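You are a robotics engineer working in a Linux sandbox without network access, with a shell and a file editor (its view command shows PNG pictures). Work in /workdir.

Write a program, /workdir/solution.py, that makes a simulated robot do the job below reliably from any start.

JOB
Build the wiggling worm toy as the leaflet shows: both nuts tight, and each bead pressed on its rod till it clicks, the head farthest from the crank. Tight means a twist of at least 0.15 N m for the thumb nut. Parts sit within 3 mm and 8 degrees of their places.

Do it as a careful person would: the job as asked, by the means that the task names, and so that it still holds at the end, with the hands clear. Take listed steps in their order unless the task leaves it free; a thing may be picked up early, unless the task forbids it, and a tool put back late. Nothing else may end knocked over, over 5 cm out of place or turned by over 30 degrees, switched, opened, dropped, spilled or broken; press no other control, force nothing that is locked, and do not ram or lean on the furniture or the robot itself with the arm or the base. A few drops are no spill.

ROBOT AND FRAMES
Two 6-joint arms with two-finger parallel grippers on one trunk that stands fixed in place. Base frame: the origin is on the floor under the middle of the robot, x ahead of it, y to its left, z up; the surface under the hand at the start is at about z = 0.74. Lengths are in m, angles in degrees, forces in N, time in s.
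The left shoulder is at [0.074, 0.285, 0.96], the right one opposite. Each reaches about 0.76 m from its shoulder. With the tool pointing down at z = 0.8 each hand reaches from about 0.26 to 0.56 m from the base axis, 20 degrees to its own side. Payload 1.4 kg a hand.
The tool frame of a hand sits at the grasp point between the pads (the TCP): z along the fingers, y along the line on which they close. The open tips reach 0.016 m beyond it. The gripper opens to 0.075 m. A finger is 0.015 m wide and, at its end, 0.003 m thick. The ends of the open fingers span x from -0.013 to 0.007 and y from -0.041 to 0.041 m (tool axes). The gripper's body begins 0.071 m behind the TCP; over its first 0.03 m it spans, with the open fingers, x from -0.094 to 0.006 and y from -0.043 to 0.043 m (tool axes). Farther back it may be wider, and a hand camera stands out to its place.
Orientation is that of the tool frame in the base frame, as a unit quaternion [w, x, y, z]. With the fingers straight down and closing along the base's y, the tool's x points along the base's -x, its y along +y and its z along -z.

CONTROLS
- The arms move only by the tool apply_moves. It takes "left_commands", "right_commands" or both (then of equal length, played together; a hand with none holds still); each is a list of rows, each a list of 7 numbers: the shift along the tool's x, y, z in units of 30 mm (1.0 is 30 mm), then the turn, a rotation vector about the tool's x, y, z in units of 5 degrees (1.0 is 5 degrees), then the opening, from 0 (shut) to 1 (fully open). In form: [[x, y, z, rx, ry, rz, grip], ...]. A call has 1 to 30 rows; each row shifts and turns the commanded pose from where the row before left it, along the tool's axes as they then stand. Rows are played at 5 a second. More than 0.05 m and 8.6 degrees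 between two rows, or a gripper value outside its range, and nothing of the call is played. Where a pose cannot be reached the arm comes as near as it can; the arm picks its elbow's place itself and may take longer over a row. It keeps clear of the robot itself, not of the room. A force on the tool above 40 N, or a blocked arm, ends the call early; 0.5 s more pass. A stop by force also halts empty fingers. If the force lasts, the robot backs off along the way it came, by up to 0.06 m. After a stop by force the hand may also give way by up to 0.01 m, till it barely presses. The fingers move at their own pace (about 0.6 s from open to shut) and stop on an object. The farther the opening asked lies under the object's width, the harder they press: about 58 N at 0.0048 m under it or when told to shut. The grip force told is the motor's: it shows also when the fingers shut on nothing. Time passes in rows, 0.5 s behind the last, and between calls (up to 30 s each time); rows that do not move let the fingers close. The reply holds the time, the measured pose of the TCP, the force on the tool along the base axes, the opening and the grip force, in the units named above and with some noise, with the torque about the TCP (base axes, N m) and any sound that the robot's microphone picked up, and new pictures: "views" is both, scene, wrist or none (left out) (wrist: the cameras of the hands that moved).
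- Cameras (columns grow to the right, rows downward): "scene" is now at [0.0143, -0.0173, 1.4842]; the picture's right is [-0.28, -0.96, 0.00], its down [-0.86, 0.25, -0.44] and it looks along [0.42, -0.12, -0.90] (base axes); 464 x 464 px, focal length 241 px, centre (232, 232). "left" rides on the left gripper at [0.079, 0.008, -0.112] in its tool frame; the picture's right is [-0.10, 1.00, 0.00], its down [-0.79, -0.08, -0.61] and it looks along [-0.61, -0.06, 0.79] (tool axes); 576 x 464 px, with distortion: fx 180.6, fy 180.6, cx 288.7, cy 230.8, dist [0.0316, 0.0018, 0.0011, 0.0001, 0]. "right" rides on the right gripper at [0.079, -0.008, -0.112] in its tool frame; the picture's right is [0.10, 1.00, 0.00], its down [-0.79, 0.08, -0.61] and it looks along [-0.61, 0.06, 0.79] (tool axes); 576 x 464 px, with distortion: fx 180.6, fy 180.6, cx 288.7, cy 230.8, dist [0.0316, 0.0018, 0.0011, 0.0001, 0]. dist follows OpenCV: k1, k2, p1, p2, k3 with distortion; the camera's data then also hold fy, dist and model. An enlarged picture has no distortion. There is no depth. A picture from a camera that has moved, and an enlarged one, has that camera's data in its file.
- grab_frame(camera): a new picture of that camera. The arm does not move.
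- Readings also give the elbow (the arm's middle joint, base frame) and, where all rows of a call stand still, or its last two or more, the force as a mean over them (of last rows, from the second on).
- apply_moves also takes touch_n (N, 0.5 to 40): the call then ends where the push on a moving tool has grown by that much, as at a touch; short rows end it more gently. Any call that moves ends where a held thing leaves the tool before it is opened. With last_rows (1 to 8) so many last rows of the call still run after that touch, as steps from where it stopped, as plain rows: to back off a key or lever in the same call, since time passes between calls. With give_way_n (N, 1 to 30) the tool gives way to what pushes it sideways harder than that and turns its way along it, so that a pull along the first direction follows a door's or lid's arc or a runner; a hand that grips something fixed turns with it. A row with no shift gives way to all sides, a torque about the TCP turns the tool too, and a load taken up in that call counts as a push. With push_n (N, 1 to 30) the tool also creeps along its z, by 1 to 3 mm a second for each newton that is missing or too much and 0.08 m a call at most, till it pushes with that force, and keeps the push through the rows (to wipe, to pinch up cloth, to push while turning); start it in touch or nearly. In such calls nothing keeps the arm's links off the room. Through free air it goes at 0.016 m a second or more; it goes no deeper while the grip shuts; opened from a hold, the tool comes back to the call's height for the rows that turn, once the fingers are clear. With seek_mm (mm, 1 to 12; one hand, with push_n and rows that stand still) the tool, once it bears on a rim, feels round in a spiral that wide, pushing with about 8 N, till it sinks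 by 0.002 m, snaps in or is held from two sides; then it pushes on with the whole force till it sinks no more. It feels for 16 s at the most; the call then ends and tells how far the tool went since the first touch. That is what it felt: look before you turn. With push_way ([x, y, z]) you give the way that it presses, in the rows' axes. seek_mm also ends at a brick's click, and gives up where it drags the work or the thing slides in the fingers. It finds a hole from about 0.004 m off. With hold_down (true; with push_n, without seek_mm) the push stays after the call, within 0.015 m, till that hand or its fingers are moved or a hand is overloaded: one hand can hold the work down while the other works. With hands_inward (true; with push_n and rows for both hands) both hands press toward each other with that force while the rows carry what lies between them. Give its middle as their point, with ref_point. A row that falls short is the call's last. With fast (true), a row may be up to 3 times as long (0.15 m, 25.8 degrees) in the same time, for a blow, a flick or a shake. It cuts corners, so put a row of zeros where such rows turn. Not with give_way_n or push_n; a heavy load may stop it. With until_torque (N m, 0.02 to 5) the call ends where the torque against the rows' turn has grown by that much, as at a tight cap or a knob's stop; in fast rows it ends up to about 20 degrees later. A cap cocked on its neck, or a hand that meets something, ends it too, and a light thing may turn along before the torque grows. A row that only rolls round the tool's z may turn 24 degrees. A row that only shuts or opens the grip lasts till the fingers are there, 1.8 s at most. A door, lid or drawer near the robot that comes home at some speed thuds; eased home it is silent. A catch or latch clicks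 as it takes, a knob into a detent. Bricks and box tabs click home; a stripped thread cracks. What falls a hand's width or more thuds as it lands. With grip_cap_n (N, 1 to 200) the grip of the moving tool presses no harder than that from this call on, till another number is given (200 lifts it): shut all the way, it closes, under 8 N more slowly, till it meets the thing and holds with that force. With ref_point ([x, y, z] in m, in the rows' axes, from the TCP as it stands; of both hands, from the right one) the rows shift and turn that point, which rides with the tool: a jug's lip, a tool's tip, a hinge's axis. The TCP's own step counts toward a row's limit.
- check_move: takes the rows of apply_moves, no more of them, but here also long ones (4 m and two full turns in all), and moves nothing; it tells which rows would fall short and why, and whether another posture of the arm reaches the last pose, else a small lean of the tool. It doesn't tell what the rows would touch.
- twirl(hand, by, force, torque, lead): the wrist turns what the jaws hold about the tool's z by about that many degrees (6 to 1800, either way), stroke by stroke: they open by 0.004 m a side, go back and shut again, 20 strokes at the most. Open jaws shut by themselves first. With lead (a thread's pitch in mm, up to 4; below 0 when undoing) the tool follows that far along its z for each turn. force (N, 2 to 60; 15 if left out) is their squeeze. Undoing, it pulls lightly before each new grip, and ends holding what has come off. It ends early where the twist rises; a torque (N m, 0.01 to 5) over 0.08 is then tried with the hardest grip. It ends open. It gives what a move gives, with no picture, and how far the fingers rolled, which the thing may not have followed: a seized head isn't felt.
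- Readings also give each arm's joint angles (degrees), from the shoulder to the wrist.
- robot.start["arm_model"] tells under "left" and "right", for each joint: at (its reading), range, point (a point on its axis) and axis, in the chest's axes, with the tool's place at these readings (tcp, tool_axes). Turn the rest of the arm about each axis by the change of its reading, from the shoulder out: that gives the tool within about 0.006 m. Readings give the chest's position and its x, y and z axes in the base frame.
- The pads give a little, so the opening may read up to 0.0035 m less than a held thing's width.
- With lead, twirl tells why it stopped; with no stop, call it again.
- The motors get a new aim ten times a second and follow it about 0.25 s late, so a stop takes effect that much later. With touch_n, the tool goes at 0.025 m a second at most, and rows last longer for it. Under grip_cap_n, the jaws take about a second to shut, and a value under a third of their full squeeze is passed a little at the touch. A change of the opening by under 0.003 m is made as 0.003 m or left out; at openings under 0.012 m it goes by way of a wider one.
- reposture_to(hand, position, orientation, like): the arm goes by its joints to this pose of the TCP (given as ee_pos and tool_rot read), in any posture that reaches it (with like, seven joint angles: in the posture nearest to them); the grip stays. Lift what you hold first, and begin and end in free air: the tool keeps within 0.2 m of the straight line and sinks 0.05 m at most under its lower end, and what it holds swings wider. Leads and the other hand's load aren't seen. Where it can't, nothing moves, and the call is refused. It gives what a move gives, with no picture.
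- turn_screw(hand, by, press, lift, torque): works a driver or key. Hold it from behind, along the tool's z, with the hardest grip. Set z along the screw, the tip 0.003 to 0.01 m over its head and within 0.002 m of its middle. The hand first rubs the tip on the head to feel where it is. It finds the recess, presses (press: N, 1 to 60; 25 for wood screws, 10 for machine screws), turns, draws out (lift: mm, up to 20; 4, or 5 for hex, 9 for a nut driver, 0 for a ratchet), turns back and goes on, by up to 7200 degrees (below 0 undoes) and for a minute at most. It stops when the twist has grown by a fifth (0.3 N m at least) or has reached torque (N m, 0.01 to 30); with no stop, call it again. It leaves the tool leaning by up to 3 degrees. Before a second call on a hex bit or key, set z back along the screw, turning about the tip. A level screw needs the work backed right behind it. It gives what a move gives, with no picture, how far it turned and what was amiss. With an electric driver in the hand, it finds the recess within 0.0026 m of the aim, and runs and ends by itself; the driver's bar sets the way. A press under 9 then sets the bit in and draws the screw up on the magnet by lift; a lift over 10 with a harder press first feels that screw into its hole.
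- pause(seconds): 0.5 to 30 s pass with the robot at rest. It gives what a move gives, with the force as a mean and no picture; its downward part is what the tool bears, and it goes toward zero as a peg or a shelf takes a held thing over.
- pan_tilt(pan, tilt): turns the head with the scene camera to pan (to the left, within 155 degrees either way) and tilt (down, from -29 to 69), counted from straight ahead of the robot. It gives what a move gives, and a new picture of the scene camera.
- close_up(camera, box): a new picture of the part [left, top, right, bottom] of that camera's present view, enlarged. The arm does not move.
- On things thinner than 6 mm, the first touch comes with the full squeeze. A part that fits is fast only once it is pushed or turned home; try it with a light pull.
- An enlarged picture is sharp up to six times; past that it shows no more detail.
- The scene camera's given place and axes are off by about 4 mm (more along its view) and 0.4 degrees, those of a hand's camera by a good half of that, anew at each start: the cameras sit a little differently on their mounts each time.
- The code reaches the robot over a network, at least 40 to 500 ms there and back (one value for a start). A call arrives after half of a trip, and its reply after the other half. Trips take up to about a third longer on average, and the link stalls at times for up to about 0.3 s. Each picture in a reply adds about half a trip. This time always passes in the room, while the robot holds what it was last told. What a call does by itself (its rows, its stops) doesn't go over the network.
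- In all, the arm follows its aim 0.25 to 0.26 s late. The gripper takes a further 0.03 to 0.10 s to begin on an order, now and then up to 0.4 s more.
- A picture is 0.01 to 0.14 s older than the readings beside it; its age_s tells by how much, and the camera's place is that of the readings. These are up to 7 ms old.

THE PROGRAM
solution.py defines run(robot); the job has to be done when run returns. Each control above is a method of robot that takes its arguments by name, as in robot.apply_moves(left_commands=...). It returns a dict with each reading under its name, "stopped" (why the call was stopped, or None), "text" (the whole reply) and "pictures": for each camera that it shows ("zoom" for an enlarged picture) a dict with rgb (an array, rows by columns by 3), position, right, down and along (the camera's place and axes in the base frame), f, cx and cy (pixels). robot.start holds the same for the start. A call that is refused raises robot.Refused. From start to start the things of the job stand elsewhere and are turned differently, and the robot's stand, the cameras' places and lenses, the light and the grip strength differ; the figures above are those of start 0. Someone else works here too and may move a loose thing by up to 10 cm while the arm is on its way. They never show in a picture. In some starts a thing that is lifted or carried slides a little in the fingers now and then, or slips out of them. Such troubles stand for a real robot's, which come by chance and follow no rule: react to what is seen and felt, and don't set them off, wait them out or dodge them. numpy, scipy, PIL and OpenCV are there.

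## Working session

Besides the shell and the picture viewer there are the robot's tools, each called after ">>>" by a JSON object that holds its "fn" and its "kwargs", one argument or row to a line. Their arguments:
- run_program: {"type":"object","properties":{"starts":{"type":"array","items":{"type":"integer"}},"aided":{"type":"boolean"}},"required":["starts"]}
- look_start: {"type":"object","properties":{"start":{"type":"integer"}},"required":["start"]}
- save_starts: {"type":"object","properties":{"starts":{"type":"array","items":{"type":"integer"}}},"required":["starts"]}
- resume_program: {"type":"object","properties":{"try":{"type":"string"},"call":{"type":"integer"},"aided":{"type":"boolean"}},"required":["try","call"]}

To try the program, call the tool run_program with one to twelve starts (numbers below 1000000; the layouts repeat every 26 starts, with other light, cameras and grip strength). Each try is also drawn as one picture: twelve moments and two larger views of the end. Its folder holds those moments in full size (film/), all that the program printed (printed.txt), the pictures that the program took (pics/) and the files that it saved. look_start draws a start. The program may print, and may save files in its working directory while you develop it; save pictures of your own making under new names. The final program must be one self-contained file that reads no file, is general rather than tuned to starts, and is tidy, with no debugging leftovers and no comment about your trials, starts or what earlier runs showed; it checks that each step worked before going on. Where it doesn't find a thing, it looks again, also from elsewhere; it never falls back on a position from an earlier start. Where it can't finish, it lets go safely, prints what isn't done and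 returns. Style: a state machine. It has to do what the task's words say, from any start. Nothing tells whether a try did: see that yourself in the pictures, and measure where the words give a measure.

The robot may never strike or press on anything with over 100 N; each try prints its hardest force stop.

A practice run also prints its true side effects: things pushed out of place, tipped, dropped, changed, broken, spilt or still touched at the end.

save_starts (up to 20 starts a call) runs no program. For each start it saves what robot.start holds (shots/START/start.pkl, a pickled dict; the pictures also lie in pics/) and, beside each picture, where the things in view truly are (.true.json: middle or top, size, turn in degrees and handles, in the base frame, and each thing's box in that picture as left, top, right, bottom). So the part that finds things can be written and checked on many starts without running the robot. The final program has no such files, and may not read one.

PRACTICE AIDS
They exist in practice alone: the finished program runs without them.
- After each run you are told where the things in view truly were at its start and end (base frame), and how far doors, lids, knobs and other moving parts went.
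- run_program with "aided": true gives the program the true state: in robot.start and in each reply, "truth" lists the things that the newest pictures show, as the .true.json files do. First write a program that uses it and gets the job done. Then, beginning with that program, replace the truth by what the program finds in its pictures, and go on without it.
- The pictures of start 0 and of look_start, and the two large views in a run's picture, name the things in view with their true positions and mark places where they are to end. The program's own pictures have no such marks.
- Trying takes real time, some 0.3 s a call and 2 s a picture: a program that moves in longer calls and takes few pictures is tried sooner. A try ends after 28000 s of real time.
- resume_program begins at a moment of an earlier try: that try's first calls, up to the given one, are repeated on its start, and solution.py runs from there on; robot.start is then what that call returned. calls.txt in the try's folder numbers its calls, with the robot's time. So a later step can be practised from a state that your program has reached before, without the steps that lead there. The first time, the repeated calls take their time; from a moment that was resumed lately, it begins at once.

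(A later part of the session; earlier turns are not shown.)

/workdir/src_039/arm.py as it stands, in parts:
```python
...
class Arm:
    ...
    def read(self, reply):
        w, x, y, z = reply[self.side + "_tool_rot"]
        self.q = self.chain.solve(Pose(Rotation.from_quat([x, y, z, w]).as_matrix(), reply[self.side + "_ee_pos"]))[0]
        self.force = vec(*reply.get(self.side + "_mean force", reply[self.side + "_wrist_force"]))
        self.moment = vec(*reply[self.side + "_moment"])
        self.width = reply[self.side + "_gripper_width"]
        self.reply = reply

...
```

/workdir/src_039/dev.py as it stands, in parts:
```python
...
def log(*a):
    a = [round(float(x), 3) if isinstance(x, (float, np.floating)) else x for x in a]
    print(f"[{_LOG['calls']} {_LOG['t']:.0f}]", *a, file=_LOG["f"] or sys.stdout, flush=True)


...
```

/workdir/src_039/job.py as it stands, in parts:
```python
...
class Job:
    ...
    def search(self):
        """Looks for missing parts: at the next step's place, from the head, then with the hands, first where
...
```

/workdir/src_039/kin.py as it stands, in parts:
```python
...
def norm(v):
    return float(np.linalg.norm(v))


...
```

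```bash
cd /workdir; cat > tools/sv.py <<'EOF'
import re,sys,glob
for d in sorted(glob.glob('/workdir/runs/'+sys.argv[1])):
    print('==',d[-7:]); row={}; st=None; done=set(); ph=''
    for l in open(d+'/log.txt'):
        m=re.match(r'\[\d+ \d+\] ([A-Z]+) ',l)
        if m: st=m[1]
        m=re.search(r' straighten (\d) (.)',l)
        if m: done.add((int(m[1]),m[2]))
        m=re.search(r' sway (\d) \[ *(\S+) +(\S+?) *\]',l)
        if m and st=='INSPECT': row[int(m[1])]=(float(m[2]),float(m[3]))
        m=re.search(r' inspect .*phase (\S+)',l)
        if m: ph+=' '+m[1][:4]
        if ' offsets ' in l:
            D=dict(done)
            print(' '.join(f"{D.get(i,' ')}{row[i][0]:4.1f},{row[i][1]:4.1f}" if i in row else ' '*10 for i in range(8)),ph); row={}; done=set(); ph=''
EOF
python3 tools/sv.py '039_*'; sed -n 1,75p src/kit.py
```

```text
== tart156
  3.0,-1.4   3.4, 0.5   3.7, 3.3   3.5, 1.9   3.7, 0.3   3.8,-3.4   3.3,-0.9   3.2, 1.7  -4.7 -5.0
l 1.5, 0.7 l 0.2, 3.3 l-0.4, 0.7 l 0.7, 0.0 l 1.1,-0.4 l 1.3, 0.7 l 1.9, 0.1 l 0.7, 0.7  -4.9
  1.5, 0.2 r-1.8, 0.2  -0.2, 0.6   1.2,-0.0   0.9,-0.6   1.0, 0.8   1.8, 0.0   0.7, 2.1  -4.9
== tart157
  0.8, 0.0  -3.3,-0.2  -1.4, 2.3  -0.9, 0.3   3.5,-0.2   3.8, 0.2   3.9,-0.1   4.5, 2.5  -1.1 -1.1
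  1.4,-0.3 r-3.4,-0.1 r-2.4,-1.9  -0.8, 0.2 r 3.2,-0.2 r 3.7,-0.3 r 2.4, 0.2 r 0.4, 1.3  -0.9
  2.2,-0.3 r-0.8,-2.4 r-0.2, 0.2   1.3,-0.1 r 1.9,-0.8 r 3.6, 0.5 r 3.4,-0.1   0.4, 1.9  -1.1
  2.7,-0.5 r 1.0,-1.9  -0.2,-0.1   1.4,-0.1   2.1,-0.7 r 3.8, 0.3 r-0.2, 0.8   0.3, 1.6  -0.9
r 0.7, 0.4   1.1,-2.3  -0.3,-0.5   1.4,-0.1   2.2,-0.7 r 3.8,-0.4  -0.3, 0.8   0.4, 2.4  -1.3
  1.1, 0.5 r-2.1,-1.2  -0.4,-1.7   1.5,-0.1 r 3.3, 0.2 r 3.6,-0.6  -0.4, 0.9 r-0.0,-0.7  -0.8
  1.4, 0.2 r-1.1,-0.1  -0.5,-2.0   1.6,-0.1 r 2.6, 0.3 r 2.1,-0.6  -0.6, 0.9  -0.5,-1.7  -0.9
== tart158
  3.6, 0.7  -3.2, 0.3  -3.2,-0.2   3.0, 0.7   0.6, 3.2   1.5, 3.8  -2.5, 0.1  -3.4, 0.3  1.15 1.99
r-0.5, 0.7 r-1.0,-1.3 r-1.4,-0.6 r 3.1, 0.3 r 0.7, 2.3 r 1.0, 0.5 r 2.2, 0.5 r-0.7,-0.2  1.13
 -0.6, 0.6  -1.2,-1.3  -1.6,-0.7 r-1.5, 0.2 r 1.5,-0.3   1.0, 0.6   2.2, 0.4  -0.9,-0.2  1.24
== tart160
  1.9, 0.5   4.1, 1.8   2.1,-1.4  -0.5, 0.3   3.2, 0.3   3.2, 0.7   3.2,-0.4   3.7, 1.2  -3.9 -4.6
 -0.0, 0.8 l 0.2, 2.9 l 0.7, 2.1  -0.6, 0.3 l 0.5,-0.1 l-1.5, 2.5 l-0.1, 0.6 l 2.1, 2.6  -4.5
 -0.1, 0.5 l-1.1, 2.6   2.1, 2.2  -0.7, 0.4   0.0,-0.1 l 1.5,-1.1  -0.1, 0.2 l-0.9, 1.9  -3.8
 -0.1, 0.6 l-1.6, 2.8 l-1.7, 1.8  -0.6, 0.3  -0.5,-0.2   1.3,-2.0  -0.1, 0.3  -0.6, 2.3  -4.4
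 -0.2, 1.4 l-0.5, 0.5 l-0.3,-0.3  -0.6, 1.3  -1.9, 0.9 l 1.0,-1.1  -0.1, 1.3 l-1.0, 0.4  -4.4
== tart161
  4.3,-2.8  -3.2,-1.3  -1.9,-2.1   3.1, 0.2   3.4,-2.7   1.2,-2.3  -0.3, 0.2  -3.4,-0.7  0.56 0.62
r 1.4, 0.1 r-1.2,-0.5 r 3.8,-0.8 r 2.7, 0.7 r 2.3, 1.5 r 1.5,-0.1  -0.5, 0.6 r-1.2,-0.1  1.11
  1.6, 0.1  -2.2,-0.4 l-1.7, 0.1 l-1.1, 0.6 l 1.5,-0.1   1.6,-0.4  -0.6, 0.6  -2.1,-0.3  1.05
== tart162
 -1.5, 0.2  -3.3,-0.8  -2.3, 2.2   1.5, 0.1  -3.6, 3.5             -2.1, 0.4  -2.8,-1.9  10.9 11.0
 -1.8, 0.3 r-2.9, 0.5 r-0.1,-0.3   1.7, 0.2 r 1.2, 0.5             -2.8, 0.3 r-0.4, 0.8  11.1
 -2.2, 0.4 r-2.9,-0.1  -0.1,-0.7   1.8, 0.2   1.3, 0.5            r-2.6, 0.1   2.3, 1.2  11.3
 -2.7, 0.3 r-3.2, 0.1  -0.1,-1.8   1.8, 0.2   1.4, 0.5            r-1.1, 0.3 r-1.5, 0.9  11.1
r-2.9, 0.2 r-0.1,-0.0  -0.2,-1.8   1.8, 0.2   1.5, 0.5             -1.3, 0.2  -1.7, 0.5  11.0
r-0.9, 0.9  -0.2,-0.1  -0.3,-2.0   1.8, 0.2   1.6, 0.6             -1.3, 0.2  -1.8, 0.7  11.0
== tart164
  1.2, 0.7   0.3, 2.6   0.9, 0.6   3.3,-0.1   3.4, 0.1   3.0, 0.0   4.0,-3.0  -0.6,-3.4  0.0 0.0
  0.5, 1.0 l 0.2, 2.2   3.7,-1.6 l-1.1, 0.6 l 2.3, 0.2 l 2.0,-0.9 l 0.6, 1.1 l 0.4, 0.0  0.0
  0.6, 1.3   0.2, 2.5 r 0.9,-1.0  -1.2, 0.9   2.3, 0.5   2.3,-0.7   0.7, 1.3   0.0, 0.3  0.0
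== tart165
  3.3,-0.0   0.1, 2.8   3.5, 3.5   2.9,-0.2   3.1, 0.3   4.3, 0.2   4.0,-2.0   3.4,-2.9  -5.8 -6.4
r 1.8, 0.5 r 0.2, 0.9 r 3.5, 3.1 r 0.3, 0.1 r-1.8,-1.2 r-1.9, 1.8 r 1.7, 0.2 r-1.5, 1.4  -5.9
  1.9, 0.6   0.2, 1.1 r 1.4,-1.8   0.3, 0.3  -1.8,-1.1 r 1.3, 0.8   1.8, 0.5  -1.3, 1.7  -6.3
== tart172
 -1.9, 0.7  -3.5, 0.6  -2.9, 3.1  -2.6, 3.8  -3.4, 4.0  -3.1, 0.4   3.3, 0.1  -3.7,-0.4  5.69 25.8 5.47
 -2.4, 1.1 l-2.4, 0.7 l-1.8, 1.2 l 0.8, 0.7 l-3.0,-1.5 l 1.3, 1.1 l-1.5, 0.5 l-2.0, 0.2  5.47
l-1.8, 1.1 l-3.6, 0.9  -2.2, 1.3   1.2, 0.8 l-3.0, 1.4   1.3, 1.1  -1.8, 0.5  -2.6,-0.0  5.93
 -2.2, 1.1 l-3.5, 0.7 l-1.6, 0.7   1.5, 1.0 l-1.1, 0.6   1.3, 1.3  -2.2, 0.4 l-2.5, 0.4  6.50
l-1.9, 0.5 l-0.9,-0.4  -2.1, 0.7   1.8, 1.1  -3.1,-1.4   1.3, 1.5  -2.5, 0.4 l-2.0, 0.4  6.41
 -2.0, 0.6  -1.2,-0.6  -2.4, 0.8   1.8, 1.1 l-0.0, 0.9   1.2,-1.7 l-1.5, 1.0  -2.7, 0.5  5.94
 -2.2, 0.6  -1.7,-0.9 l-2.6, 0.9   2.0, 1.1  -3.0,-1.2   1.2,-2.0  -1.6, 1.0 l-2.8, 0.3  6.24
 -2.5, 0.5  -2.6,-1.6 l-2.4, 0.6   2.1, 0.8 l-2.8, 1.2 l-0.6, 1.8  -2.2, 0.6 l-3.7,-1.1  6.48
r-2.4, 0.6 r-3.1,-1.6 r-0.6, 0.7   2.4, 1.0 r 3.4,-0.6  -0.5, 2.1  -2.4, 0.8 r-2.0, 0.5  6.30
l-1.9, 0.4 l-3.5, 0.9  -1.2, 0.4 l 2.4, 0.9 l-0.8, 0.8  -0.3, 2.2 l-1.3, 0.7  -3.3, 0.4  6.30
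 -2.3, 0.5 l-3.5, 0.2  -1.8, 0.3 l 2.4, 0.7  -2.9, 2.0 l 1.2, 1.1  -1.6, 0.8 l-3.4,-0.8  6.30
== tart173
 -2.0,-1.2   0.1,-1.8   3.7,-2.8   3.2,-0.7   3.9, 0.9   4.1, 3.5   3.8, 0.7   0.1, 3.4  -5.6 -5.8
 -1.8,-1.2   0.1,-2.5 r 1.9,-1.9 r-0.1, 0.8 r 2.2,-0.3 r 2.5, 0.0 r 0.4, 0.8 r 0.1,-0.2  -5.3
 -1.9,-0.8 l-1.2, 1.5 l 0.3,-0.2  -0.2, 0.6   1.7,-0.5 l 0.2,-0.6   0.3, 0.8  -0.1,-0.5  -5.9
== tart174
 -1.7, 0.1  -3.1, 0.1  -2.1,-0.2   2.8,-0.2  -3.4,-3.5  -2.4,-0.9  -2.4,-0.7  -2.3,-0.0  0.69 2.20
 -2.2, 1.1 l-0.0, 1.1  -1.9, 0.6 l-0.1, 0.2 l 1.1, 0.8 l 1.2, 1.6 l-2.3, 0.6  -1.9, 0.3  6.26
== tart181
  2.3, 0.6  -1.0,-0.7   2.2, 2.3   2.7, 0.0   3.6, 0.3   3.9,-0.0   4.2, 0.0   0.1, 3.0  -3.5 -2.8
l 2.9, 0.7  -0.5,-1.2 l 1.4, 1.6 l-1.4, 0.9 l 3.6, 0.2 l-1.3,-0.9 l 1.7, 0.9 l-0.1, 0.8  -3.1
l 2.9, 0.7  -0.3,-1.4   2.1, 1.5  -1.5, 0.7 l 0.9, 0.1  -2.5,-0.9   1.8, 0.7  -0.1, 1.6  -3.2
l 1.2, 1.2  -0.0,-1.5 l-0.1,-0.0  -1.4, 1.1  -0.1,-0.2 l 4.0,-0.0   1.8, 0.9  -0.2, 3.2  -3.3
  1.4, 1.3  -0.1,-1.9  -0.1,-0.0  -1.4, 1.1  -1.3,-1.3 r 1.4, 0.1   2.2, 1.0 r-0.5, 0.3  -4.8


# ---------------------------------------------------------------- the kit
# The toy's axes: origin on the mat under the camshaft's middle, x from the card's slots to the back,
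# y away from the crank, z up.
def mm(*a):
    return np.array(a, float) / 1000


def mirrored(lo, hi):
    return [(lo, hi), (vec(lo[0], -hi[1], lo[2]), vec(hi[0], -lo[1], hi[2]))]


BASE = (mm(-45, -162, 0), mm(40, 162, 14))
POSTS = mirrored(mm(-24, 134, 14), mm(24, 158, 73.8))
SLOTS = mirrored(mm(-39, 110, 14), mm(-25, 133, 35.7))
ROD_Y = list(mm(*range(105, -106, -30)))
SHAFT_Z, CAM_R, CAM_HALF, CAM_THROW = 0.044, 0.016, 0.007, 0.006
CAMSHAFT = [(mm(-20, -112, 32), mm(20, 112, 54)), (mm(-12, -112, 24), mm(12, 112, 64))]
CRANK = [(mm(-7, -171, -8), mm(7, -158, 25)), (mm(-6, -191, 12), mm(6, -171, 24))]  # from the shaft's middle
RACK = (mm(-107, 203, 0), mm(77, 283, 22))
RACK_HOLES = [mm(x, y, 0) for x in (-90, -40, 10, 60) for y in (219, 267)]
HOLDER = (mm(91, -70, 0), mm(109, 70, 14))
MAT = (mm(-195.4, -332.4, -30), mm(290, 307.6, 0))
TABLE = (mm(-225, -620, -60), mm(450, 600, -9))
LEAFLET = (Pose(turn(EY, 30), mm(129, -12.4, 0)), mm(0, -211, -30), mm(50, 211, 310))
TRUNK = [(mm(-150, -440, 813), mm(167, 440, 852))] + mirrored(mm(0, 245, 850), mm(115, 355, 1000))  # base frame
STUDS = mirrored(mm(-3, 143, 74), mm(3, 149, 107))
STUD_Y, STUD_TOP = (0.146, -0.146), 0.107
BAR_HALF = mm(16, 160, 9)
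BAR_TOP = 0.092
CARD_START, CARD_HOME = mm(100, 0, 3), mm(-32, 0, 14)
CARD_HEIGHT, TOOTH = 0.043, 0.0252
CARD_PLAY = 7  # degrees by which the card can lean in its holder
NUT_R, NUT_HALF, LEAD = 0.013, 0.0065, 0.001
ROD_R, ROD_HALF = 0.004, 0.0425
BEAD_R, BEAD_FLAT, BEAD_SEAT = 0.014, 0.0125, 0.004
BEAD_RESTS = (0, 80, 116)  # tilts at which a bead lies still
BEADS = ("grey", "blue", "head")
ROUND_KINDS = ("nut",) + BEADS
STEPS = ([("card", 0), ("bar", 0), ("nut", 0), ("nut", 1)] + [("rod", i) for i in range(7, -1, -1)]
         + [("grey", i) for i in (1, 3, 5, 7)] + [("blue", i) for i in (2, 4, 6)] + [("head", 0)])
THICKNESS = {"card": 0.003, "bar": 0.018, "nut": 0.025, "rod": 2 * ROD_R, **{kind: 2 * BEAD_R for kind in BEADS}}
FRAME_BOXES = [BASE] + POSTS + SLOTS
TOY_BOXES = FRAME_BOXES + CAMSHAFT


def cam_middles(phase):
    a = np.radians(phase + 60 * np.arange(8))
    return np.c_[CAM_THROW * np.sin(a), ROD_Y, SHAFT_Z + CAM_THROW * np.cos(a)]


def hue_test(low, high, sat, val=0.1):
    return lambda v: ((v.hue - low) % 360 < high - low) & (v.sat > sat) & (v.val > val)


COLOURS = {
    "cam": hue_test(12, 32, 0.68, 0.15),
    "nut": hue_test(-20, 11, 0.38),
    "bar": hue_test(5, 36, 0.3, 0.08),
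    "rod": hue_test(18, 52, 0.2, 0.2),
    "card": hue_test(90, 138, 0.38),
    "blue": hue_test(190, 235, 0.42),
    "head": hue_test(36, 64, 0.6, 0.2),
    "grey": lambda v: (v.sat < 0.34) & (v.val > 0.12) & ~v.mat_mask(),
}


class Prism:
    """Outline of an anticlockwise polygon drawn out along z, with round holes (x, y, radius)."""

    def __init__(self, corners, half, step, holes=(), frame=Pose()):
        self.frame, self.half = frame, half
        self.corners = np.c_[np.array(corners), np.zeros(len(corners))]
        self.normals = np.cross(np.roll(self.corners, -1, 0) - self.corners, EZ)
```

```bash
cd /workdir; cat > tools/s4.py <<'EOF'
import re,sys,glob,numpy as np
np.set_printoptions(precision=2,suppress=True,linewidth=200)
rows=[]
num=lambda s:[float(x) for x in s.split()]
for d in sorted(glob.glob('/workdir/runs/'+sys.argv[1])):
    st=None; pend={}; cur=None; last={}
    for l in open(d+'/log.txt'):
        m=re.match(r'\[\d+ (\d+)\] ?([A-Z]+)? ',l)
        if m:
            t=int(m[1])
            if m[2]: st=m[2]
        m=re.search(r' straighten (\d) (.)\w+ \[(.*?)\]',l)
        if m: cur=dict(run=d[-3:],i=int(m[1]),arm=m[2],q=num(m[3]),t=t,led=[]); pend[cur['i']]=cur
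        m=re.search(r' led \[(.*?)\] \[(.*?)\]',l)
        if m: cur['led'].append(num(m[1])+num(m[2]))
        m=re.search(r' sway (\d) \[(.*?)\]',l)
        if m and st=='STRAIGHTEN': cur['s0']=num(m[2]); cur['h0']=last.get(cur['i'])
        if m and st=='INSPECT':
            last[int(m[1])]=num(m[2])
            if int(m[1]) in pend:
                c=pend.pop(int(m[1])); c['s1']=num(m[2]); c['dt']=t-c['t']; rows.append(c)
print(len(rows), 'no grip', sum(not r['led'] for r in rows))
for i in range(8):
    R=[r for r in rows if r['i']==i and r['led']]
    s0=np.array([r['s0'] for r in R]); s1=np.array([r['s1'] for r in R])
    print(i,len(R),'mean s0',s0.mean(0),'mean s1',s1.mean(0),'sd',s1.std(0),'gain',(s0*s1).sum(0)/(s0*s0).sum(0),'bad',np.mean(np.linalg.norm(s1,axis=1)>2.64).round(2))
if len(sys.argv)>2:
    for r in rows:
        if r['run'] in sys.argv[2] and str(r['i']) in sys.argv[3]: print(r['run'],r['i'],r['arm'],np.array(r['q']),np.array(r['s0']),'->',np.array(r['s1']),r['dt'],np.array(r['led'][-1:]))
EOF
python3 tools/s4.py '039_*' 172,157 145; grep -n "def sway" -A14 src/find.py
```

```text
163 no grip 6
0 12 mean s0 [ 0.91 -0.26] mean s1 [0.45 0.65] sd [1.71 0.29] gain [0.49 0.01] bad 0.17
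1 26 mean s0 [-1.95  0.15] mean s1 [-1.43  0.54] sd [1.37 1.4 ] gain [0.51 0.29] bad 0.42
2 22 mean s0 [0.2 0.6] mean s1 [-0.15  0.22] sd [1.76 1.27] gain [0.28 0.16] bad 0.23
3 12 mean s0 [2.22 0.29] mean s1 [0.31 0.54] sd [1.45 0.3 ] gain [0.03 0.13] bad 0.08
4 23 mean s0 [0.69 0.07] mean s1 [0.74 0.22] sd [1.94 0.88] gain [ 0.35 -0.14] bad 0.3
5 24 mean s0 [ 1.64 -0.34] mean s1 [1.54 0.26] sd [1.67 0.99] gain [ 0.25 -0.09] bad 0.29
6 16 mean s0 [ 1.06 -0.17] mean s1 [0.23 0.51] sd [1.77 0.34] gain [ 0.32 -0.26] bad 0.06
7 22 mean s0 [-0.34  0.55] mean s1 [-1.03  0.45] sd [1.39 0.84] gain [0.34 0.04] bad 0.18
157 1 r [ 32.  45.  63.  46.  86. -21.] [-3.65 -0.61] -> [-3.39 -0.15] 118 []
157 5 r [ 19.  29.  88.  40.  76. -42.] [ 3.68 -1.47] -> [ 3.7  -0.31] 56 [[-0.73  0.11 -0.   -0.32  0.34 -0.19]]
157 4 r [ 22.  33.  84.  40.  77. -39.] [ 3.22 -0.27] -> [ 3.18 -0.2 ] 76 [[ 0.5  -0.16 -0.    0.15  0.18  0.06]]
157 1 r [ 32.  45.  63.  46.  86. -21.] [-3.72 -0.24] -> [-0.81 -2.36] 106 [[ 0.07 -0.56 -0.    0.11  0.05 -0.24]]
157 5 r [ 19.  29.  88.  40.  75. -42.] [ 3.91 -0.64] -> [3.59 0.45] 37 [[ 0.05  0.1   0.   -0.34 -0.21 -0.34]]
157 4 r [ 22.  33.  84.  39.  77. -39.] [ 3.2 -0. ] -> [ 1.86 -0.85] 57 [[ 0.04  0.19 -0.   -0.09 -0.04 -0.15]]
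157 1 r [ 32.  45.  62.  46.  86. -22.] [-1.03 -2.55] -> [ 1.02 -1.92] 75 [[-0.56 -0.57 -0.   -0.   -0.52 -0.1 ]]
157 5 r [ 17.  33.  82.  46.  71. -42.] [ 3.73 -0.06] -> [3.84 0.3 ] 46 [[-0.53  0.38 -0.   -0.33 -0.2  -0.37]]
157 5 r [ 17.  33.  81.  46.  71. -42.] [ 3.71 -0.06] -> [ 3.78 -0.43] 23 [[ 0.31 -0.26  0.   -0.38  0.14 -0.06]]
157 1 r [ 29.  41.  70.  38.  78. -21.] [ 1.07 -2.12] -> [-2.13 -1.16] 90 [[-0.02 -0.53 -0.   -0.05  0.24  0.02]]
157 5 r [ 17.  33.  82.  46.  71. -42.] [ 3.32 -1.98] -> [ 3.58 -0.56] 43 [[ 0.55 -0.26 -0.   -0.28  0.27 -0.06]]
157 4 r [ 21.  36.  78.  46.  72. -39.] [ 2.09 -0.76] -> [3.27 0.22] 62 [[ 0.05 -0.03 -0.   -0.15  0.02 -0.14]]
157 1 r [ 32.  45.  62.  46.  86. -22.] [-2.3  -1.19] -> [-1.12 -0.07] 72 [[ 0.14 -0.02 -0.    0.13  0.06 -0.21]]
157 5 r [ 21.  33.  80.  48.  80. -42.] [ 3.89 -0.66] -> [ 2.1  -0.56] 24 [[ 0.36 -0.07 -0.   -0.19 -0.09 -0.03]]
157 4 r [ 24.  37.  75.  48.  81. -39.] [ 3.15 -0.05] -> [2.6 0.3] 44 [[ 0.22 -0.39 -0.   -0.01 -0.1  -0.13]]
172 1 l [ 27.  17. 103.  42.  74. -42.] [-3.86  0.5 ] -> [-2.38  0.71] 132 [[ 0.52  0.18 -0.   -0.07 -0.18  0.11]]
172 5 l [ 42.  30.  84.  44.  78. -28.] [-3.49 -1.41] -> [1.33 1.07] 57 [[ 0.06 -0.12 -0.    0.03 -0.04 -0.04]]
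172 4 l [ 39.  26.  91.  41.  77. -31.] [-3.13  2.05] -> [-2.99 -1.47] 74 [[ 0.49  0.41  0.   -0.2   0.21 -0.13]]
172 1 l [ 27.  17. 102.  42.  74. -42.] [-2.93  0.58] -> [-3.56  0.95] 40 [[-0.35 -0.38 -0.    0.02  0.2  -0.18]]
172 4 l [ 39.  27.  90.  42.  78. -31.] [-3.21 -2.1 ] -> [-3.03  1.4 ] 24 [[ 0.28 -0.56 -0.   -0.08 -0.21 -0.13]]
172 1 l [ 27.  17. 103.  42.  74. -42.] [-3.69  0.96] -> [-3.5   0.68] 83 [[ 0.36  0.25  0.   -0.18 -0.03 -0.4 ]]
172 4 l [ 39.  26.  91.  42.  77. -31.] [-3.04  0.85] -> [-1.15  0.62] 40 [[ 0.26  0.9  -0.   -0.27  0.14 -0.25]]
172 1 l [ 27.  17. 103.  42.  74. -42.] [-3.76  0.58] -> [-0.92 -0.42] 35 [[ 0.17  0.4  -0.    0.25 -0.02 -0.09]]
172 4 l [ 37.  23.  98.  33.  74. -31.] [-3.17 -1.99] -> [-0.03  0.86] 48 [[-0.25 -0.27  0.   -0.02  0.11 -0.02]]
172 5 l [ 40.  28.  88.  40.  71. -38.] [ 0.66 -3.23] -> [-0.58  1.8 ] 50 [[ 0.9  -0.42 -0.    0.24 -0.29 -0.12]]
172 4 l [ 38.  28.  88.  45.  74. -41.] [-3.38 -1.8 ] -> [-2.78  1.22] 67 [[ 0.01  0.2  -0.    0.14 -0.01 -0.1 ]]
172 1 r [ 49.  44.  64.  45.  79. -19.] [-2.92 -1.93] -> [-3.07 -1.65] 59 []
172 4 r [ 40.  30.  86.  40.  71. -36.] [-3.25  1.55] -> [ 3.35 -0.63] 34 [[ 0.13  0.11 -0.   -0.01 -0.23 -0.06]]
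172 1 l [ 27.  17. 102.  42.  74. -42.] [-3.56 -1.77] -> [-3.48  0.86] 73 [[ 0.    0.33 -0.   -0.19 -0.2  -0.11]]
172 4 l [ 36.  25.  94.  38.  70. -42.] [ 3.01 -1.71] -> [-0.79  0.76] 41 [[-0.1  -0.5  -0.   -0.03 -0.06  0.06]]
172 1 l [ 27.  17. 103.  42.  74. -42.] [-3.71  0.83] -> [-3.52  0.19] 77 [[-0.11 -0.88 -0.   -0.12  0.   -0.23]]
172 5 l [ 41.  32.  81.  47.  75. -39.] [-0.77  1.41] -> [1.24 1.13] 41 [[-0.4  -0.66 -0.    0.    0.16 -0.05]]
241:    def sway(self, views, bead):
242-        """Measures how far a bead that is home is from where it would be on an upright rod and an unturned cam."""
243-        upright = self.home("rod", bead.place)[0].p + (ROD_HALF - BEAD_SEAT) * EZ
244-        guess = bead.pose.shifted((upright - bead.pose.p) * EZ)
245-        fit = max((self.fit(views, bead.kind, guess, reaches, mm(3, 3, 0)) for reaches in (FINE, WIDE)), key=lambda f: f.share)
246-        bead.pose = fit.pose if fit.share > 0.42 else guess
247-        log("   sway", bead.place, (bead.pose.p - upright)[:2] * 1e3, fit.share, fit.count, true_sway(self, bead.place))  # DEV
248-        return bead.pose.p - upright + (cam_middles(self.phase) - cam_middles(0))[bead.place] * EZ
249-
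250-    def round_spots(self, view, kind, near=None, radius=0.0):
251-        """Places where something round of the kind's size and colour seems to lie, best first."""
252-        size, height = (NUT_R, NUT_HALF) if kind == "nut" else (BEAD_R, BEAD_FLAT)
253-        x, y = np.meshgrid(np.arange(-0.23, 0.32, 0.003), np.arange(-0.56, 0.45, 0.003))
254-        X = self.site @ np.c_[x.ravel(), y.ravel(), np.zeros(x.size)]
255-        if near is not None:
```

```bash
cd /workdir; sed -n 761,778p runs/039_start162/log.txt | cut -c1-190; grep -n "def confirm" -A32 src/find.py; grep -n "def is_home" -A12 src/find.py
```

```text
[913 1569]    press right [ 25.  42.  61.  69.  93. -46.] pitch [0. 8.]
[917 1576]    look right [ 0.1  -0.65 -0.03] [-0.16 -0.06 -0.21] [1322.      1.      0.05  749.    573.  ]
[917 1576]    toy bar [-0.17  0.12] 0.01 0.629 282
[918 1576]    seen grey [ 0.06 -0.63  0.07] [0. 0. 0.] 0.906 173 sw 0.954
[918 1576]    placed grey 5 [2.64 1.28 1.4 ] 0.0
[924 1588]    TEXT heard: snap
[924 1588]    pressed 8 [ 1.99  9.71 20.15] [0.3 0.4 1.6] 26.6 snap
[928 1593]    look right [-0.21  0.7   0.07] [-0.02 -0.04  0.05] [1298.      1.      0.05  732.    566.  ]
[928 1593]    toy bar [-0.04 -0.01] 0.009 0.643 293
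[928 1593]    cams 4.16 0.848 56 [1.25]
[930 1593]    look right [-0.06  0.13 -0.01] [-0.05 -0.02 -0.02] [1305.      1.      0.05  738.    567.  ]
[930 1593]    toy bar [-0.01  0.03] -0.006 0.638 291
[931 1593]    seen grey [-3.26 -1.   -3.04] [0. 0. 0.] 0.065 13 sw 0.005
[931 1593] CHOOSE [('grey', 7)]
[931 1593] APPROACH 
[931 1593]    plan right 1.57 at [ -59.14 -338.58   12.5 ] [-22.  34. 110.  18.  86.  -3.] pitch [16.  0.] (array([ -35. , -290. ,   12.5]), 0)
[932 1607] TROUBLE Hindered("the right arm can't get where it has to")
[932 1607] RECOVER 
360:    def confirm(self, views, part):
361-        """Corrects a part's pose by the views. Tells whether they show it where it was thought to be."""
362-        loose, pivot, guesses = part.place is None, None, [part.pose]
363-        shift, tilt = mm(4, 4, 1) if loose else mm(2, 2, 2), (3, 3, 2)
364-        if part.kind == "nut":
365-            tilt = (3, 3, 15) if loose else (0, 0, 10)
366-        elif part.kind in BEADS and loose:
367-            shift = mm(4, 4, 0 if self.is_level(part.pose.p) else 5)
368-        elif part.kind == "rod" and part.pose.R[2, 2] > 0.9:
369-            shift, tilt, pivot = mm(1, 1, 0.3), (0.3, 0.3, 0), part.pose @ mm(0, 0, -30)
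370-            if not loose:
371-                shift, tilt, pivot = mm(0.4, 0.4, 0.3), (3, 3, 0), self.toy @ vec(0, ROD_Y[part.place], BAR_TOP - BAR_HALF[2])
372-                guesses = [self.home("rod", part.place)[0].turned(turn(axis, 2), pivot) for axis in (EX, EY, -EX, -EY)]
373-        fit = max((self.fit(views, part.kind, guess, reaches, shift, tilt, pivot=pivot)
374-                   for guess in guesses for reaches in (FINE, WIDE)), key=lambda f: f.share)
375-        log("   seen", part.kind, (fit.pose.p - part.pose.p) * 1e3, np.degrees(rotvec(fit.pose.R @ part.pose.R.T)), fit.share, fit.count, "sw", fit.x[-1])  # DEV
376-        dbg(("loose_" if loose else "fitted_") + part.kind, views, fit, pose=fit.pose, toy=self.toy)  # DEV
377-        if fit.share < 0.42:
378-            return False
379-        part.pose = fit.pose
380-        return True
113:    def is_home(self, part, proud=0.0):
114-        """Whether a fitted part is at its place, or stands at most so far proud of it. A bead sways with its rod."""
115-        off = self.home(part.kind, part.place)[0].inv() @ part.pose
116-        log("   placed", part.kind, part.place, off.p * 1e3, angle(off.R[:, 2], EZ))  # DEV
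117-        aside = 0.008 if part.kind in BEADS else 0.0035
118-        return norm(off.p[:2]) < aside and -0.0035 < off.p[2] < proud + 0.0035 and angle(off.R[:, 2], EZ) < 8
119-
120-    def floor_under(self, point, inset=0.0):
121-        """Height of the mat or the table under a point."""
122-        p = (self.site.inv() @ point)[..., :2]
123-        return np.where(np.all((p > MAT[0][:2] + inset) & (p < MAT[1][:2] - inset), -1), MAT_Z, TABLE_Z)
124-
125-    def screens(self, parts, toy=None, boxes=TOY_BOXES):
```

```bash
cd /workdir; sed -n '/^class Arm/,/^class Head/p' src/arm.py | sed -n 1,215p
```

```text
class Arm:
    """An arm, moved by where its hand truly is. The motors' readings are off by joint offsets, by sag under
    the arm's weight and by play; a Kalman filter learns these from what the hand's camera sees of the mat."""
    LAG = vec(0.15, 0.27, 0.19, 0.16, 0.18, 0.2)  # degrees by which friction makes each joint trail its aim
    PLAY = vec(0.12, 0.1, 0.1, 0.15, 0.15, 0.2)
    PRIOR = np.r_[PLAY, [3.0] * 6, 0.2, 0.2, 1.0, 1.0, 0.008, 0.008, 0.002]
    STIFFNESS = vec(80, 80, 80, 10, 10, 10)
    MASSES = vec(1.47, 0.98, 0.47, 0.4, 0.6)

    def __init__(self, robot, side):
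        self.robot, self.side = robot, side
        self.chain, self.camera = Chain(side), Camera(robot, side)
        self.errors, self.doubt = np.zeros(len(self.PRIOR)), np.diag(self.PRIOR ** 2)
        self.read(robot.start)
        self.aim, self.lag, self.strive, self.opening = self.chain.pose(self.q), np.zeros(6), np.zeros(6), JAWS
        self.told_mount = self.mount = self.aim.inv() @ self.camera.first.told
        self.mat, self.fixes, self.fixed_at, self.fingers_seen = None, 0, self.q, 0.0
        self.held, self.in_hand, self.sounds = None, None, ""
        self.rest = Pose(tool_axes(-15 * self.chain.sign, 26), (0.30, -0.37 * self.chain.sign, 1.07))

    # ---- where the hand is
    def read(self, reply):
        w, x, y, z = reply[self.side + "_tool_rot"]
        self.q = self.chain.solve(Pose(Rotation.from_quat([x, y, z, w]).as_matrix(), reply[self.side + "_ee_pos"]))[0]
        self.force = vec(*reply.get(self.side + "_mean force", reply[self.side + "_wrist_force"]))
        self.moment = vec(*reply[self.side + "_moment"])
        self.width = reply[self.side + "_gripper_width"]
        self.reply = reply

    def error_terms(self, q):
        """How the filter's angle errors add to the joint angles in a posture."""
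        points, axes, tool = self.chain.joints(q)
        middles = np.concatenate([(points[..., 1:5, :] + points[..., 2:, :]) / 2, tool @ [mm(-44, 0, -90)]], -2)
        moment = self.MASSES @ ((middles[..., None, :, :] - points[..., None, :]) * np.triu(np.ones((6, 6)))[:, 1:, None])
        torque = 9.81 * (axes[..., 1] * moment[..., 0] - axes[..., 0] * moment[..., 1])
        each = np.broadcast_to(np.eye(6), torque.shape + (6,))
        return np.concatenate([each, each, (each * torque[..., None])[..., 1:5]], -1)

    def true_pose(self, q):
        return self.chain.pose(q + self.error_terms(q) @ self.errors[:-3]).shifted(self.errors[-3:])

    def angles(self, T):
        """The readings at which the hand truly has a pose."""
        q = true = self.chain.solve(T.shifted(-self.errors[-3:]))[0]
        for _ in range(2):
            q = true - self.error_terms(q) @ self.errors[:-3]
        return q

    def shift_base(self, shift):
        self.errors[6] += self.chain.sign * heading(shift)
        self.errors[-3:] = shift @ (self.chain.base + self.errors[-3:]) - self.chain.base

    @property
    def tool(self):
        return self.true_pose(self.q)

    @property
    def load(self):
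        """Pose of the held part."""
        return self.tool @ self.in_hand

    @property
    def is_calibrated(self):
        return self.fixes >= 3 and self.fingers_seen > 0.45

    @property
    def has_lost_load(self):
        return bool(self.held) and self.width < 0.45 * THICKNESS[self.held.kind]

    @property
    def heard_snap(self):
        return "snap" in self.sounds or "click" in self.sounds

    def picture(self, way, focal):
        view = self.camera.view(way, focal)
        self.q = self.chain.solve(view.told @ self.told_mount.inv())[0]
        view.pose = self.mount
        finger = np.vstack([FINGER_BACK, FINGER_FACE, mm(6.5, 0, -60), mm(6.5, 22, -60), mm(-70, 0, -40)])
        for piece in ((0, 1, 3, 4, 5), (1, 2, 5, 6, 7, 8, 9)):
            for s in (1, -1):
                view.block((finger[list(piece)] + self.width / 2 * EY) * (1, s, 1))
        view.pose = self.tool @ self.mount
        return view

    def zoom(self, point, size):
        """An enlarged picture that shows about size (m) round a point."""
        way = (self.tool @ self.mount).inv() @ point
        return self.picture(way, self.camera.first.h * max(way[2], 0.05) / size)

    def sensitivity(self):
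        """How the camera's pose (shift, turn) changes with the filter's errors."""
        terms = self.error_terms(self.q)
        points, axes, tool = self.chain.joints(self.q + terms @ self.errors[:-3])
        return np.c_[np.radians(np.vstack([np.cross(axes, tool @ self.mount.p - points).T, axes.T])) @ terms, np.eye(6, 3)]

    def learn(self, pose, info):
        """Corrects the errors by a measured pose of the camera."""
        noise, before = 1.5 * np.linalg.inv(info) + np.diag([0.00008 ** 2] * 3 + [0.0003 ** 2] * 3), self.errors
        for _ in range(3):
            H, guess = self.sensitivity(), self.tool @ self.mount
            gain = self.doubt @ H.T @ np.linalg.inv(H @ self.doubt @ H.T + noise)
            self.errors = before + gain @ (np.r_[pose.p - guess.p, rotvec(pose.R @ guess.R.T)] + H @ (self.errors - before))
        self.doubt, self.fixes = self.doubt - gain @ H @ self.doubt, self.fixes + 1

    def forget_play(self):
        """What is known of the joints' play fades as the arm moves."""
        fade = np.r_[[0.7 * np.exp(-norm(self.q - self.fixed_at) / 20)] * 6, np.ones(len(self.PRIOR) - 6)]
        self.errors, self.fixed_at = self.errors * fade, self.q
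        self.doubt = self.doubt * np.outer(fade, fade) + np.diag((1 - fade ** 2) * self.PRIOR ** 2)

    def look(self):
        """A wide picture, with which the hand's pose is corrected if it shows enough of the mat."""
        view = self.picture(vec(0, -0.52, 1), 320)
        self.forget_play()
        H = self.sensitivity()[:3]
        spread = min(0.007 + np.sqrt(np.trace(H @ self.doubt @ H.T)), 0.02)
        found = fit_grid([view], self.mat, view.pose, spread, 8.0 if self.fixes < 3 else 3.0)
        view.located = found is not None and view.pose.gap(found[0])[0] < 2.2 * spread
        before = self.tool  # DEV
        if view.located:
            self.learn(*found)
            log("   look", self.side, (self.tool.p - before.p) * 1e3, np.degrees(rotvec(self.tool.R @ before.R.T)), vec(*fit_grid.last))  # DEV
        else:  # DEV
            log("   look", self.side, "no grid", found and view.pose.gap(found[0]), vec(*fit_grid.last))  # DEV
        view.pose = self.tool @ self.mount
        return view

    def find_fingers(self):
        """Corrects the camera's place on the hand by where it sees the fingertips."""
        views = []
        for width in (0.022, 0.06):
            self.grip(width)
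            views.append(self.picture(vec(0, 0.07, 1), 650))
            views[-1].pose, views[-1].width = self.told_mount, self.width

        def shape(x, view):
            rows = finger_outline(view.width) + np.r_[x, 0, 0, 0]
            return rows, np.ones(len(rows), bool)

        def dark(view):
            on = [(0.0065, s * (view.width / 2 + 0.006), z) for s in (-1, 1) for z in mm(-20, -25, -30)]
            return (view.val < 1.35 * np.median(view.sample(view.project(on), view.val)) + 0.03) & (view.sat < 0.33)

        fit = max((Fit(views, shape, y * EY, [0.01] * 3, mm(4, 3, 2, 1, 0.5, 0.3), dark) for y in mm(-4, 0, 4)),
                  key=lambda f: f.share)
        log("fingers", self.side, fit.x * 1e3, fit.share)  # DEV
        if fit.share > max(self.fingers_seen, 0.45):
            self.mount, self.fingers_seen = self.told_mount.shifted(-fit.x), fit.share

    # ---- what the arm can do
    def strain(self, T):
        """How awkward poses are for the arm: 0 at best, infinite where they are out of reach."""
        q, spare = self.chain.solve(T.shifted(-self.errors[-3:]))
        q = q - self.errors[6:12]
        margin = np.minimum(q - self.chain.LOW, self.chain.HIGH - q).min(-1)
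        cost = 4 / np.maximum(margin, 2) + ((q[..., 4] - 90) / 70) ** 2 + (q[..., 5] / 130) ** 2
        aloft = np.min((T @ HAND_BALLS[:, :3])[..., 2] - HAND_BALLS[:, 3], -1) > MAT_Z + 0.006
        return np.where((spare > 0.002) & (margin > 2) & aloft, cost + 0.003 / np.maximum(spare, 0.002), np.inf)

    def clearance(self, room, T, width, load=np.empty((0, 4))):
        """Least gaps between the room and the arm at poses, with balls that it carries (tool axes).
        The robot keeps well off its own trunk, by where it reads the hand to be."""
        q, hand = self.angles(T), hand_balls(width)
        arm = np.concatenate([moved_balls(T, np.vstack([hand, load])), self.chain.forearm(self.chain.solve(T)[0])], 1)
        off_trunk = Room().clearance(moved_balls(self.chain.pose(q), hand), 0.03)
        return np.minimum(room.clearance(arm), np.maximum(off_trunk - 0.01, 0.35 * off_trunk) - min(room.margin, 0))

    def effort(self, room, T, width, rise):
        """How awkward and how cramped it is to come down to poses from a rise above them."""
        cost, gap = (self.strain(T) + self.strain(backed(T, rise))) / 2, np.full(len(T.p), 0.02)
        for h in (0, 0.003, rise / 2, rise):
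            live = np.isfinite(cost) & (gap > 0.002)
            if live.any():
                gap[live] = np.minimum(gap[live], self.clearance(room, backed(T[live], h), width) + 0.002 * (h == 0))
        return np.where(gap > 0.002, cost + 0.003 / np.maximum(gap, 0.002) - 0.15, np.inf)

    def bulk(self):
        """Balls that fill the arm as it stands."""
        points = self.chain.joints(self.q)[0]
        links = np.vstack([np.linspace(a, b, 8) for a, b in zip(points[1:4], points[2:5])])
        return np.vstack([moved_balls(self.tool, hand_balls(self.width)), np.c_[links, np.full(len(links), 0.045)],
                          self.chain.forearm(self.q)])

    def gaps(self, room, T):
        """Least gaps to the room at poses, with the fingers as they are and with what they hold."""
        load = moved_balls(self.in_hand, self.held.balls()) if self.held else np.empty((0, 4))
        return self.clearance(room, T, self.width, load)

    # ---- moving
    def send(self, aims, **options):
        """Plays one row for each aim. Tells whether all were played."""
        for first in range(0, len(aims), 30):
            rows = []
            for aim in aims[first:first + 30]:
                step, self.aim = self.aim.inv() @ aim, aim
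                rows.append([*map(float, step.p / 0.03), *map(float, np.degrees(rotvec(step.R)) / 5),
                             float(np.clip(self.opening / JAWS, 0, 1))])
            self.read(self.robot.apply_moves(**{self.side + "_commands": rows}, **options))
            self.sounds += str(self.reply.get("heard", ""))
            stopped = self.reply["stopped"] or "out of reach" in self.reply["text"]
            if stopped:
                self.aim, self.lag, self.strive = self.chain.pose(self.q), np.zeros(6), np.zeros(6)
            if self.has_lost_load:
                raise Slipped("the part has slipped from the fingers")
            if stopped:
                return False
        return True

    def follow(self, postures, free=True, wait=1, strive=np.zeros(6), **options):
        """Goes through joint angles, each aimed at so that friction brings the joints to rest on them, and
        by strive beyond. In free air, where the arm comes to rest also tells where the motors' aim is."""
        aims, last, before = [], self.q, self.strive
        for k, q in enumerate(postures):
            self.lag, last = np.clip(self.lag + 1.5 * (q - last), -self.LAG, self.LAG), q
            self.strive = before + (strive - before) * min((k + 1) / min(len(postures), 4), 1)
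```

```bash
cd /workdir; sed -n '/^class Arm/,/^class Head/p' src/arm.py | sed -n 215,340p; python3 - <<'EOF'
import re,glob,numpy as np
sh=[]
for d in sorted(glob.glob('runs/03[79]_*')):
    L=open(d+'/log.txt').read().splitlines()
    for i,l in enumerate(L):
        if ' pressed ' in l:
            s=next(x for x in L[i:] if ' seen ' in x)
            sh.append((float(s.split()[-4]),d[-3:]))
print(sorted(sh)[:12],len(sh))
EOF
```

```text
            self.strive = before + (strive - before) * min((k + 1) / min(len(postures), 4), 1)
            start, aim = aims[-1] if aims else self.aim, self.chain.pose(q + self.lag + self.strive)
            n = int(max(vec(*start.gap(aim)) / (0.048, 8.3))) + 1
            aims += [start.towards(aim, (i + 1) / n) for i in range(n)]
        played = self.send(aims + aims[-1:] * wait, **options)
        if played and free:
            seen = self.chain.pose(self.q + self.lag)
            self.aim = self.aim.towards(seen, min(0.45 + self.aim.gap(seen)[0] / 0.008, 1))
        return played

    def move(self, T, speed=0.06, **options):
        """Goes straight to a pose."""
        start = self.tool
        n = int(max(vec(*start.gap(T)) / (0.2 * speed, 4))) + 1
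        return self.follow(self.angles(stacked(start.towards(T, (k + 1) / n) for k in range(n))), **options)

    def settle(self, T, within=0.0009, points=(PAD,), tries=4):
        """Corrects the hand's pose till some points (tool axes) are close to where they belong.
        Tells how far off they stay."""
        before = np.inf
        for k in range(tries + 1):
            miss = np.linalg.norm((self.tool @ points - T @ points) * (1, 1, 0.5), axis=1).max()
            if miss < within or miss > max(0.003, 0.7 * before) or k == tries:
                return miss
            before = miss
            self.move(T)

    def push(self, poses, force, point=PAD, wait=2, **options):
        """Goes through poses, aiming beyond them by as much as the soft joints need to bear down with a
        force at a point (tool axes)."""
        postures = [self.angles(T) for T in poses]
        torque = self.chain.jacobian(postures[-1]).T @ np.r_[-force * EZ, np.cross(poses[-1].R @ point, -force * EZ)]
        return self.follow(postures, False, wait, np.degrees(torque / self.STIFFNESS), **options)

    def raised(self, q, height, part=1.0):
        """A posture with the hand lifted part of the way to a height, and drawn in as far as that needs."""
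        low = self.true_pose(q)
        high, inward = low.shifted(part * max(height - low.p[2], 0) * EZ), unit((self.chain.base - low.p) * (1, 1, 0))
        near = stacked(high.shifted(d * inward) for d in np.arange(0, 0.2, 0.005))
        reached = np.isfinite(self.strain(near))
        return self.angles(near[np.argmax(reached)] if reached.any() else low)

    def ways_to(self, T):
        """Chains of postures that lead to a pose, each with the margin that it should keep: first straight or
        raised ones, then those in which the joints take turns."""
        first, last, lower = self.q, self.angles(T), min(self.tool.p[2], T.p[2])
        parts, slants = (0.33, 0.67, 1), ((0, 0), (0.25, 0), (0, 0.25), (0.25, 0.25))
        for margin, height, (up, down) in itertools.product((0.009, 0.003), lower + np.arange(0, 0.3, 0.025), slants):
            yield margin, ([first] + [self.raised(first + up * t * (last - first), height, t) for t in parts]
                           + [self.raised(last + down * t * (first - last), height, t) for t in parts[::-1]] + [last])
        for k, draw in enumerate(np.random.default_rng(0).uniform(0, 1, (300, 12))):
            middle = self.raised(first + draw[:6] * (last - first) + 30 * draw[6] * vec(0, 1, -1, 0, 0, 0), lower + 0.3 * draw[7])
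            aside = np.r_[10 * draw[9:] - 5, 0, 0, 0] * (k % 2)
            above = [self.raised(q + aside, self.true_pose(q).p[2] + 0.06 * draw[8]) for q in (first, last)]
            yield 0.009 - 2e-5 * k, [first, above[0], middle, above[1], last]

    def route(self, room, T):
        """Joint angles along a clear way to a pose, or None."""
        ends = stacked([self.tool, T])
        at_ends = self.gaps(room, ends) - 0.0015
        for margin, stops in self.ways_to(T):
            dense = np.vstack([np.linspace(a, b, 2 + int(norm(b - a) / 10)) for a, b in zip(stops, stops[1:])])
            poses = list(self.chain.pose(dense))
            rows = np.cumsum([0] + [max(vec(*a.gap(b)) / (0.024, 5.2)) + 1e-6 for a, b in zip(poses, poses[1:])])

            def along(parts):
                return np.array([np.interp(parts * rows[-1], rows, column) for column in dense.T]).T

            way = self.true_pose(along(np.linspace(0, 1, int(5 * rows[-1]) + 3)))
            far = np.linalg.norm(way.p[:, None] - ends.p, axis=2)
            need = np.min(at_ends + 0.1 * far + np.clip(-at_ends, 0, 0.5 * far), 1, initial=margin)
            if np.all(self.gaps(room, way) > need):
                return along(eased(int(rows[-1]) + 3))
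        return None

    def rise_clear(self, room):
        """Draws the hand straight up out of anything that it or its load is close to."""
        rises = stacked(backed(self.tool, height) for height in np.arange(0, 0.08, 0.004))
        gaps = np.where(np.isfinite(self.strain(rises)), self.gaps(room, rises), -1)
        k = np.argmax(gaps > 0.002)
        if k and gaps[:k].min() > gaps[0] - 0.01:
            log("   RISE", k * 4, gaps[0] * 1e3)  # DEV
            self.move(backed(rises[k], 0.004), 0.04)

    def travel(self, room, T, opening=None):
        """Goes to a pose by a clear way. The fingers close to a given opening before that, or open to it after."""
        self.rise_clear(room)
        if opening and opening < self.opening:
            self.grip(opening)
        way = self.route(room, T)
        if way is None:  # DEV
            log("   NO ROUTE", self.side, self.tool.p, T.p, self.gaps(room, stacked([self.tool, T])) * 1e3)  # DEV
        if way is None or not self.follow(way, wait=2) or self.tool.gap(T)[0] > 0.015:
            raise Hindered(f"the {self.side} arm can't get where it has to")
        if opening and opening > self.opening:
            self.grip(opening)

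    def grip(self, width, force=HARDEST):
        self.opening = width
        self.send([self.aim] * 2, grip_cap_n=force)


class Head:
[(0.065, '162'), (0.647, '157'), (0.648, '161'), (0.692, '143'), (0.726, '172'), (0.731, '146'), (0.736, '161'), (0.748, '161'), (0.752, '156'), (0.753, '143'), (0.755, '146'), (0.757, '165')] 185
```

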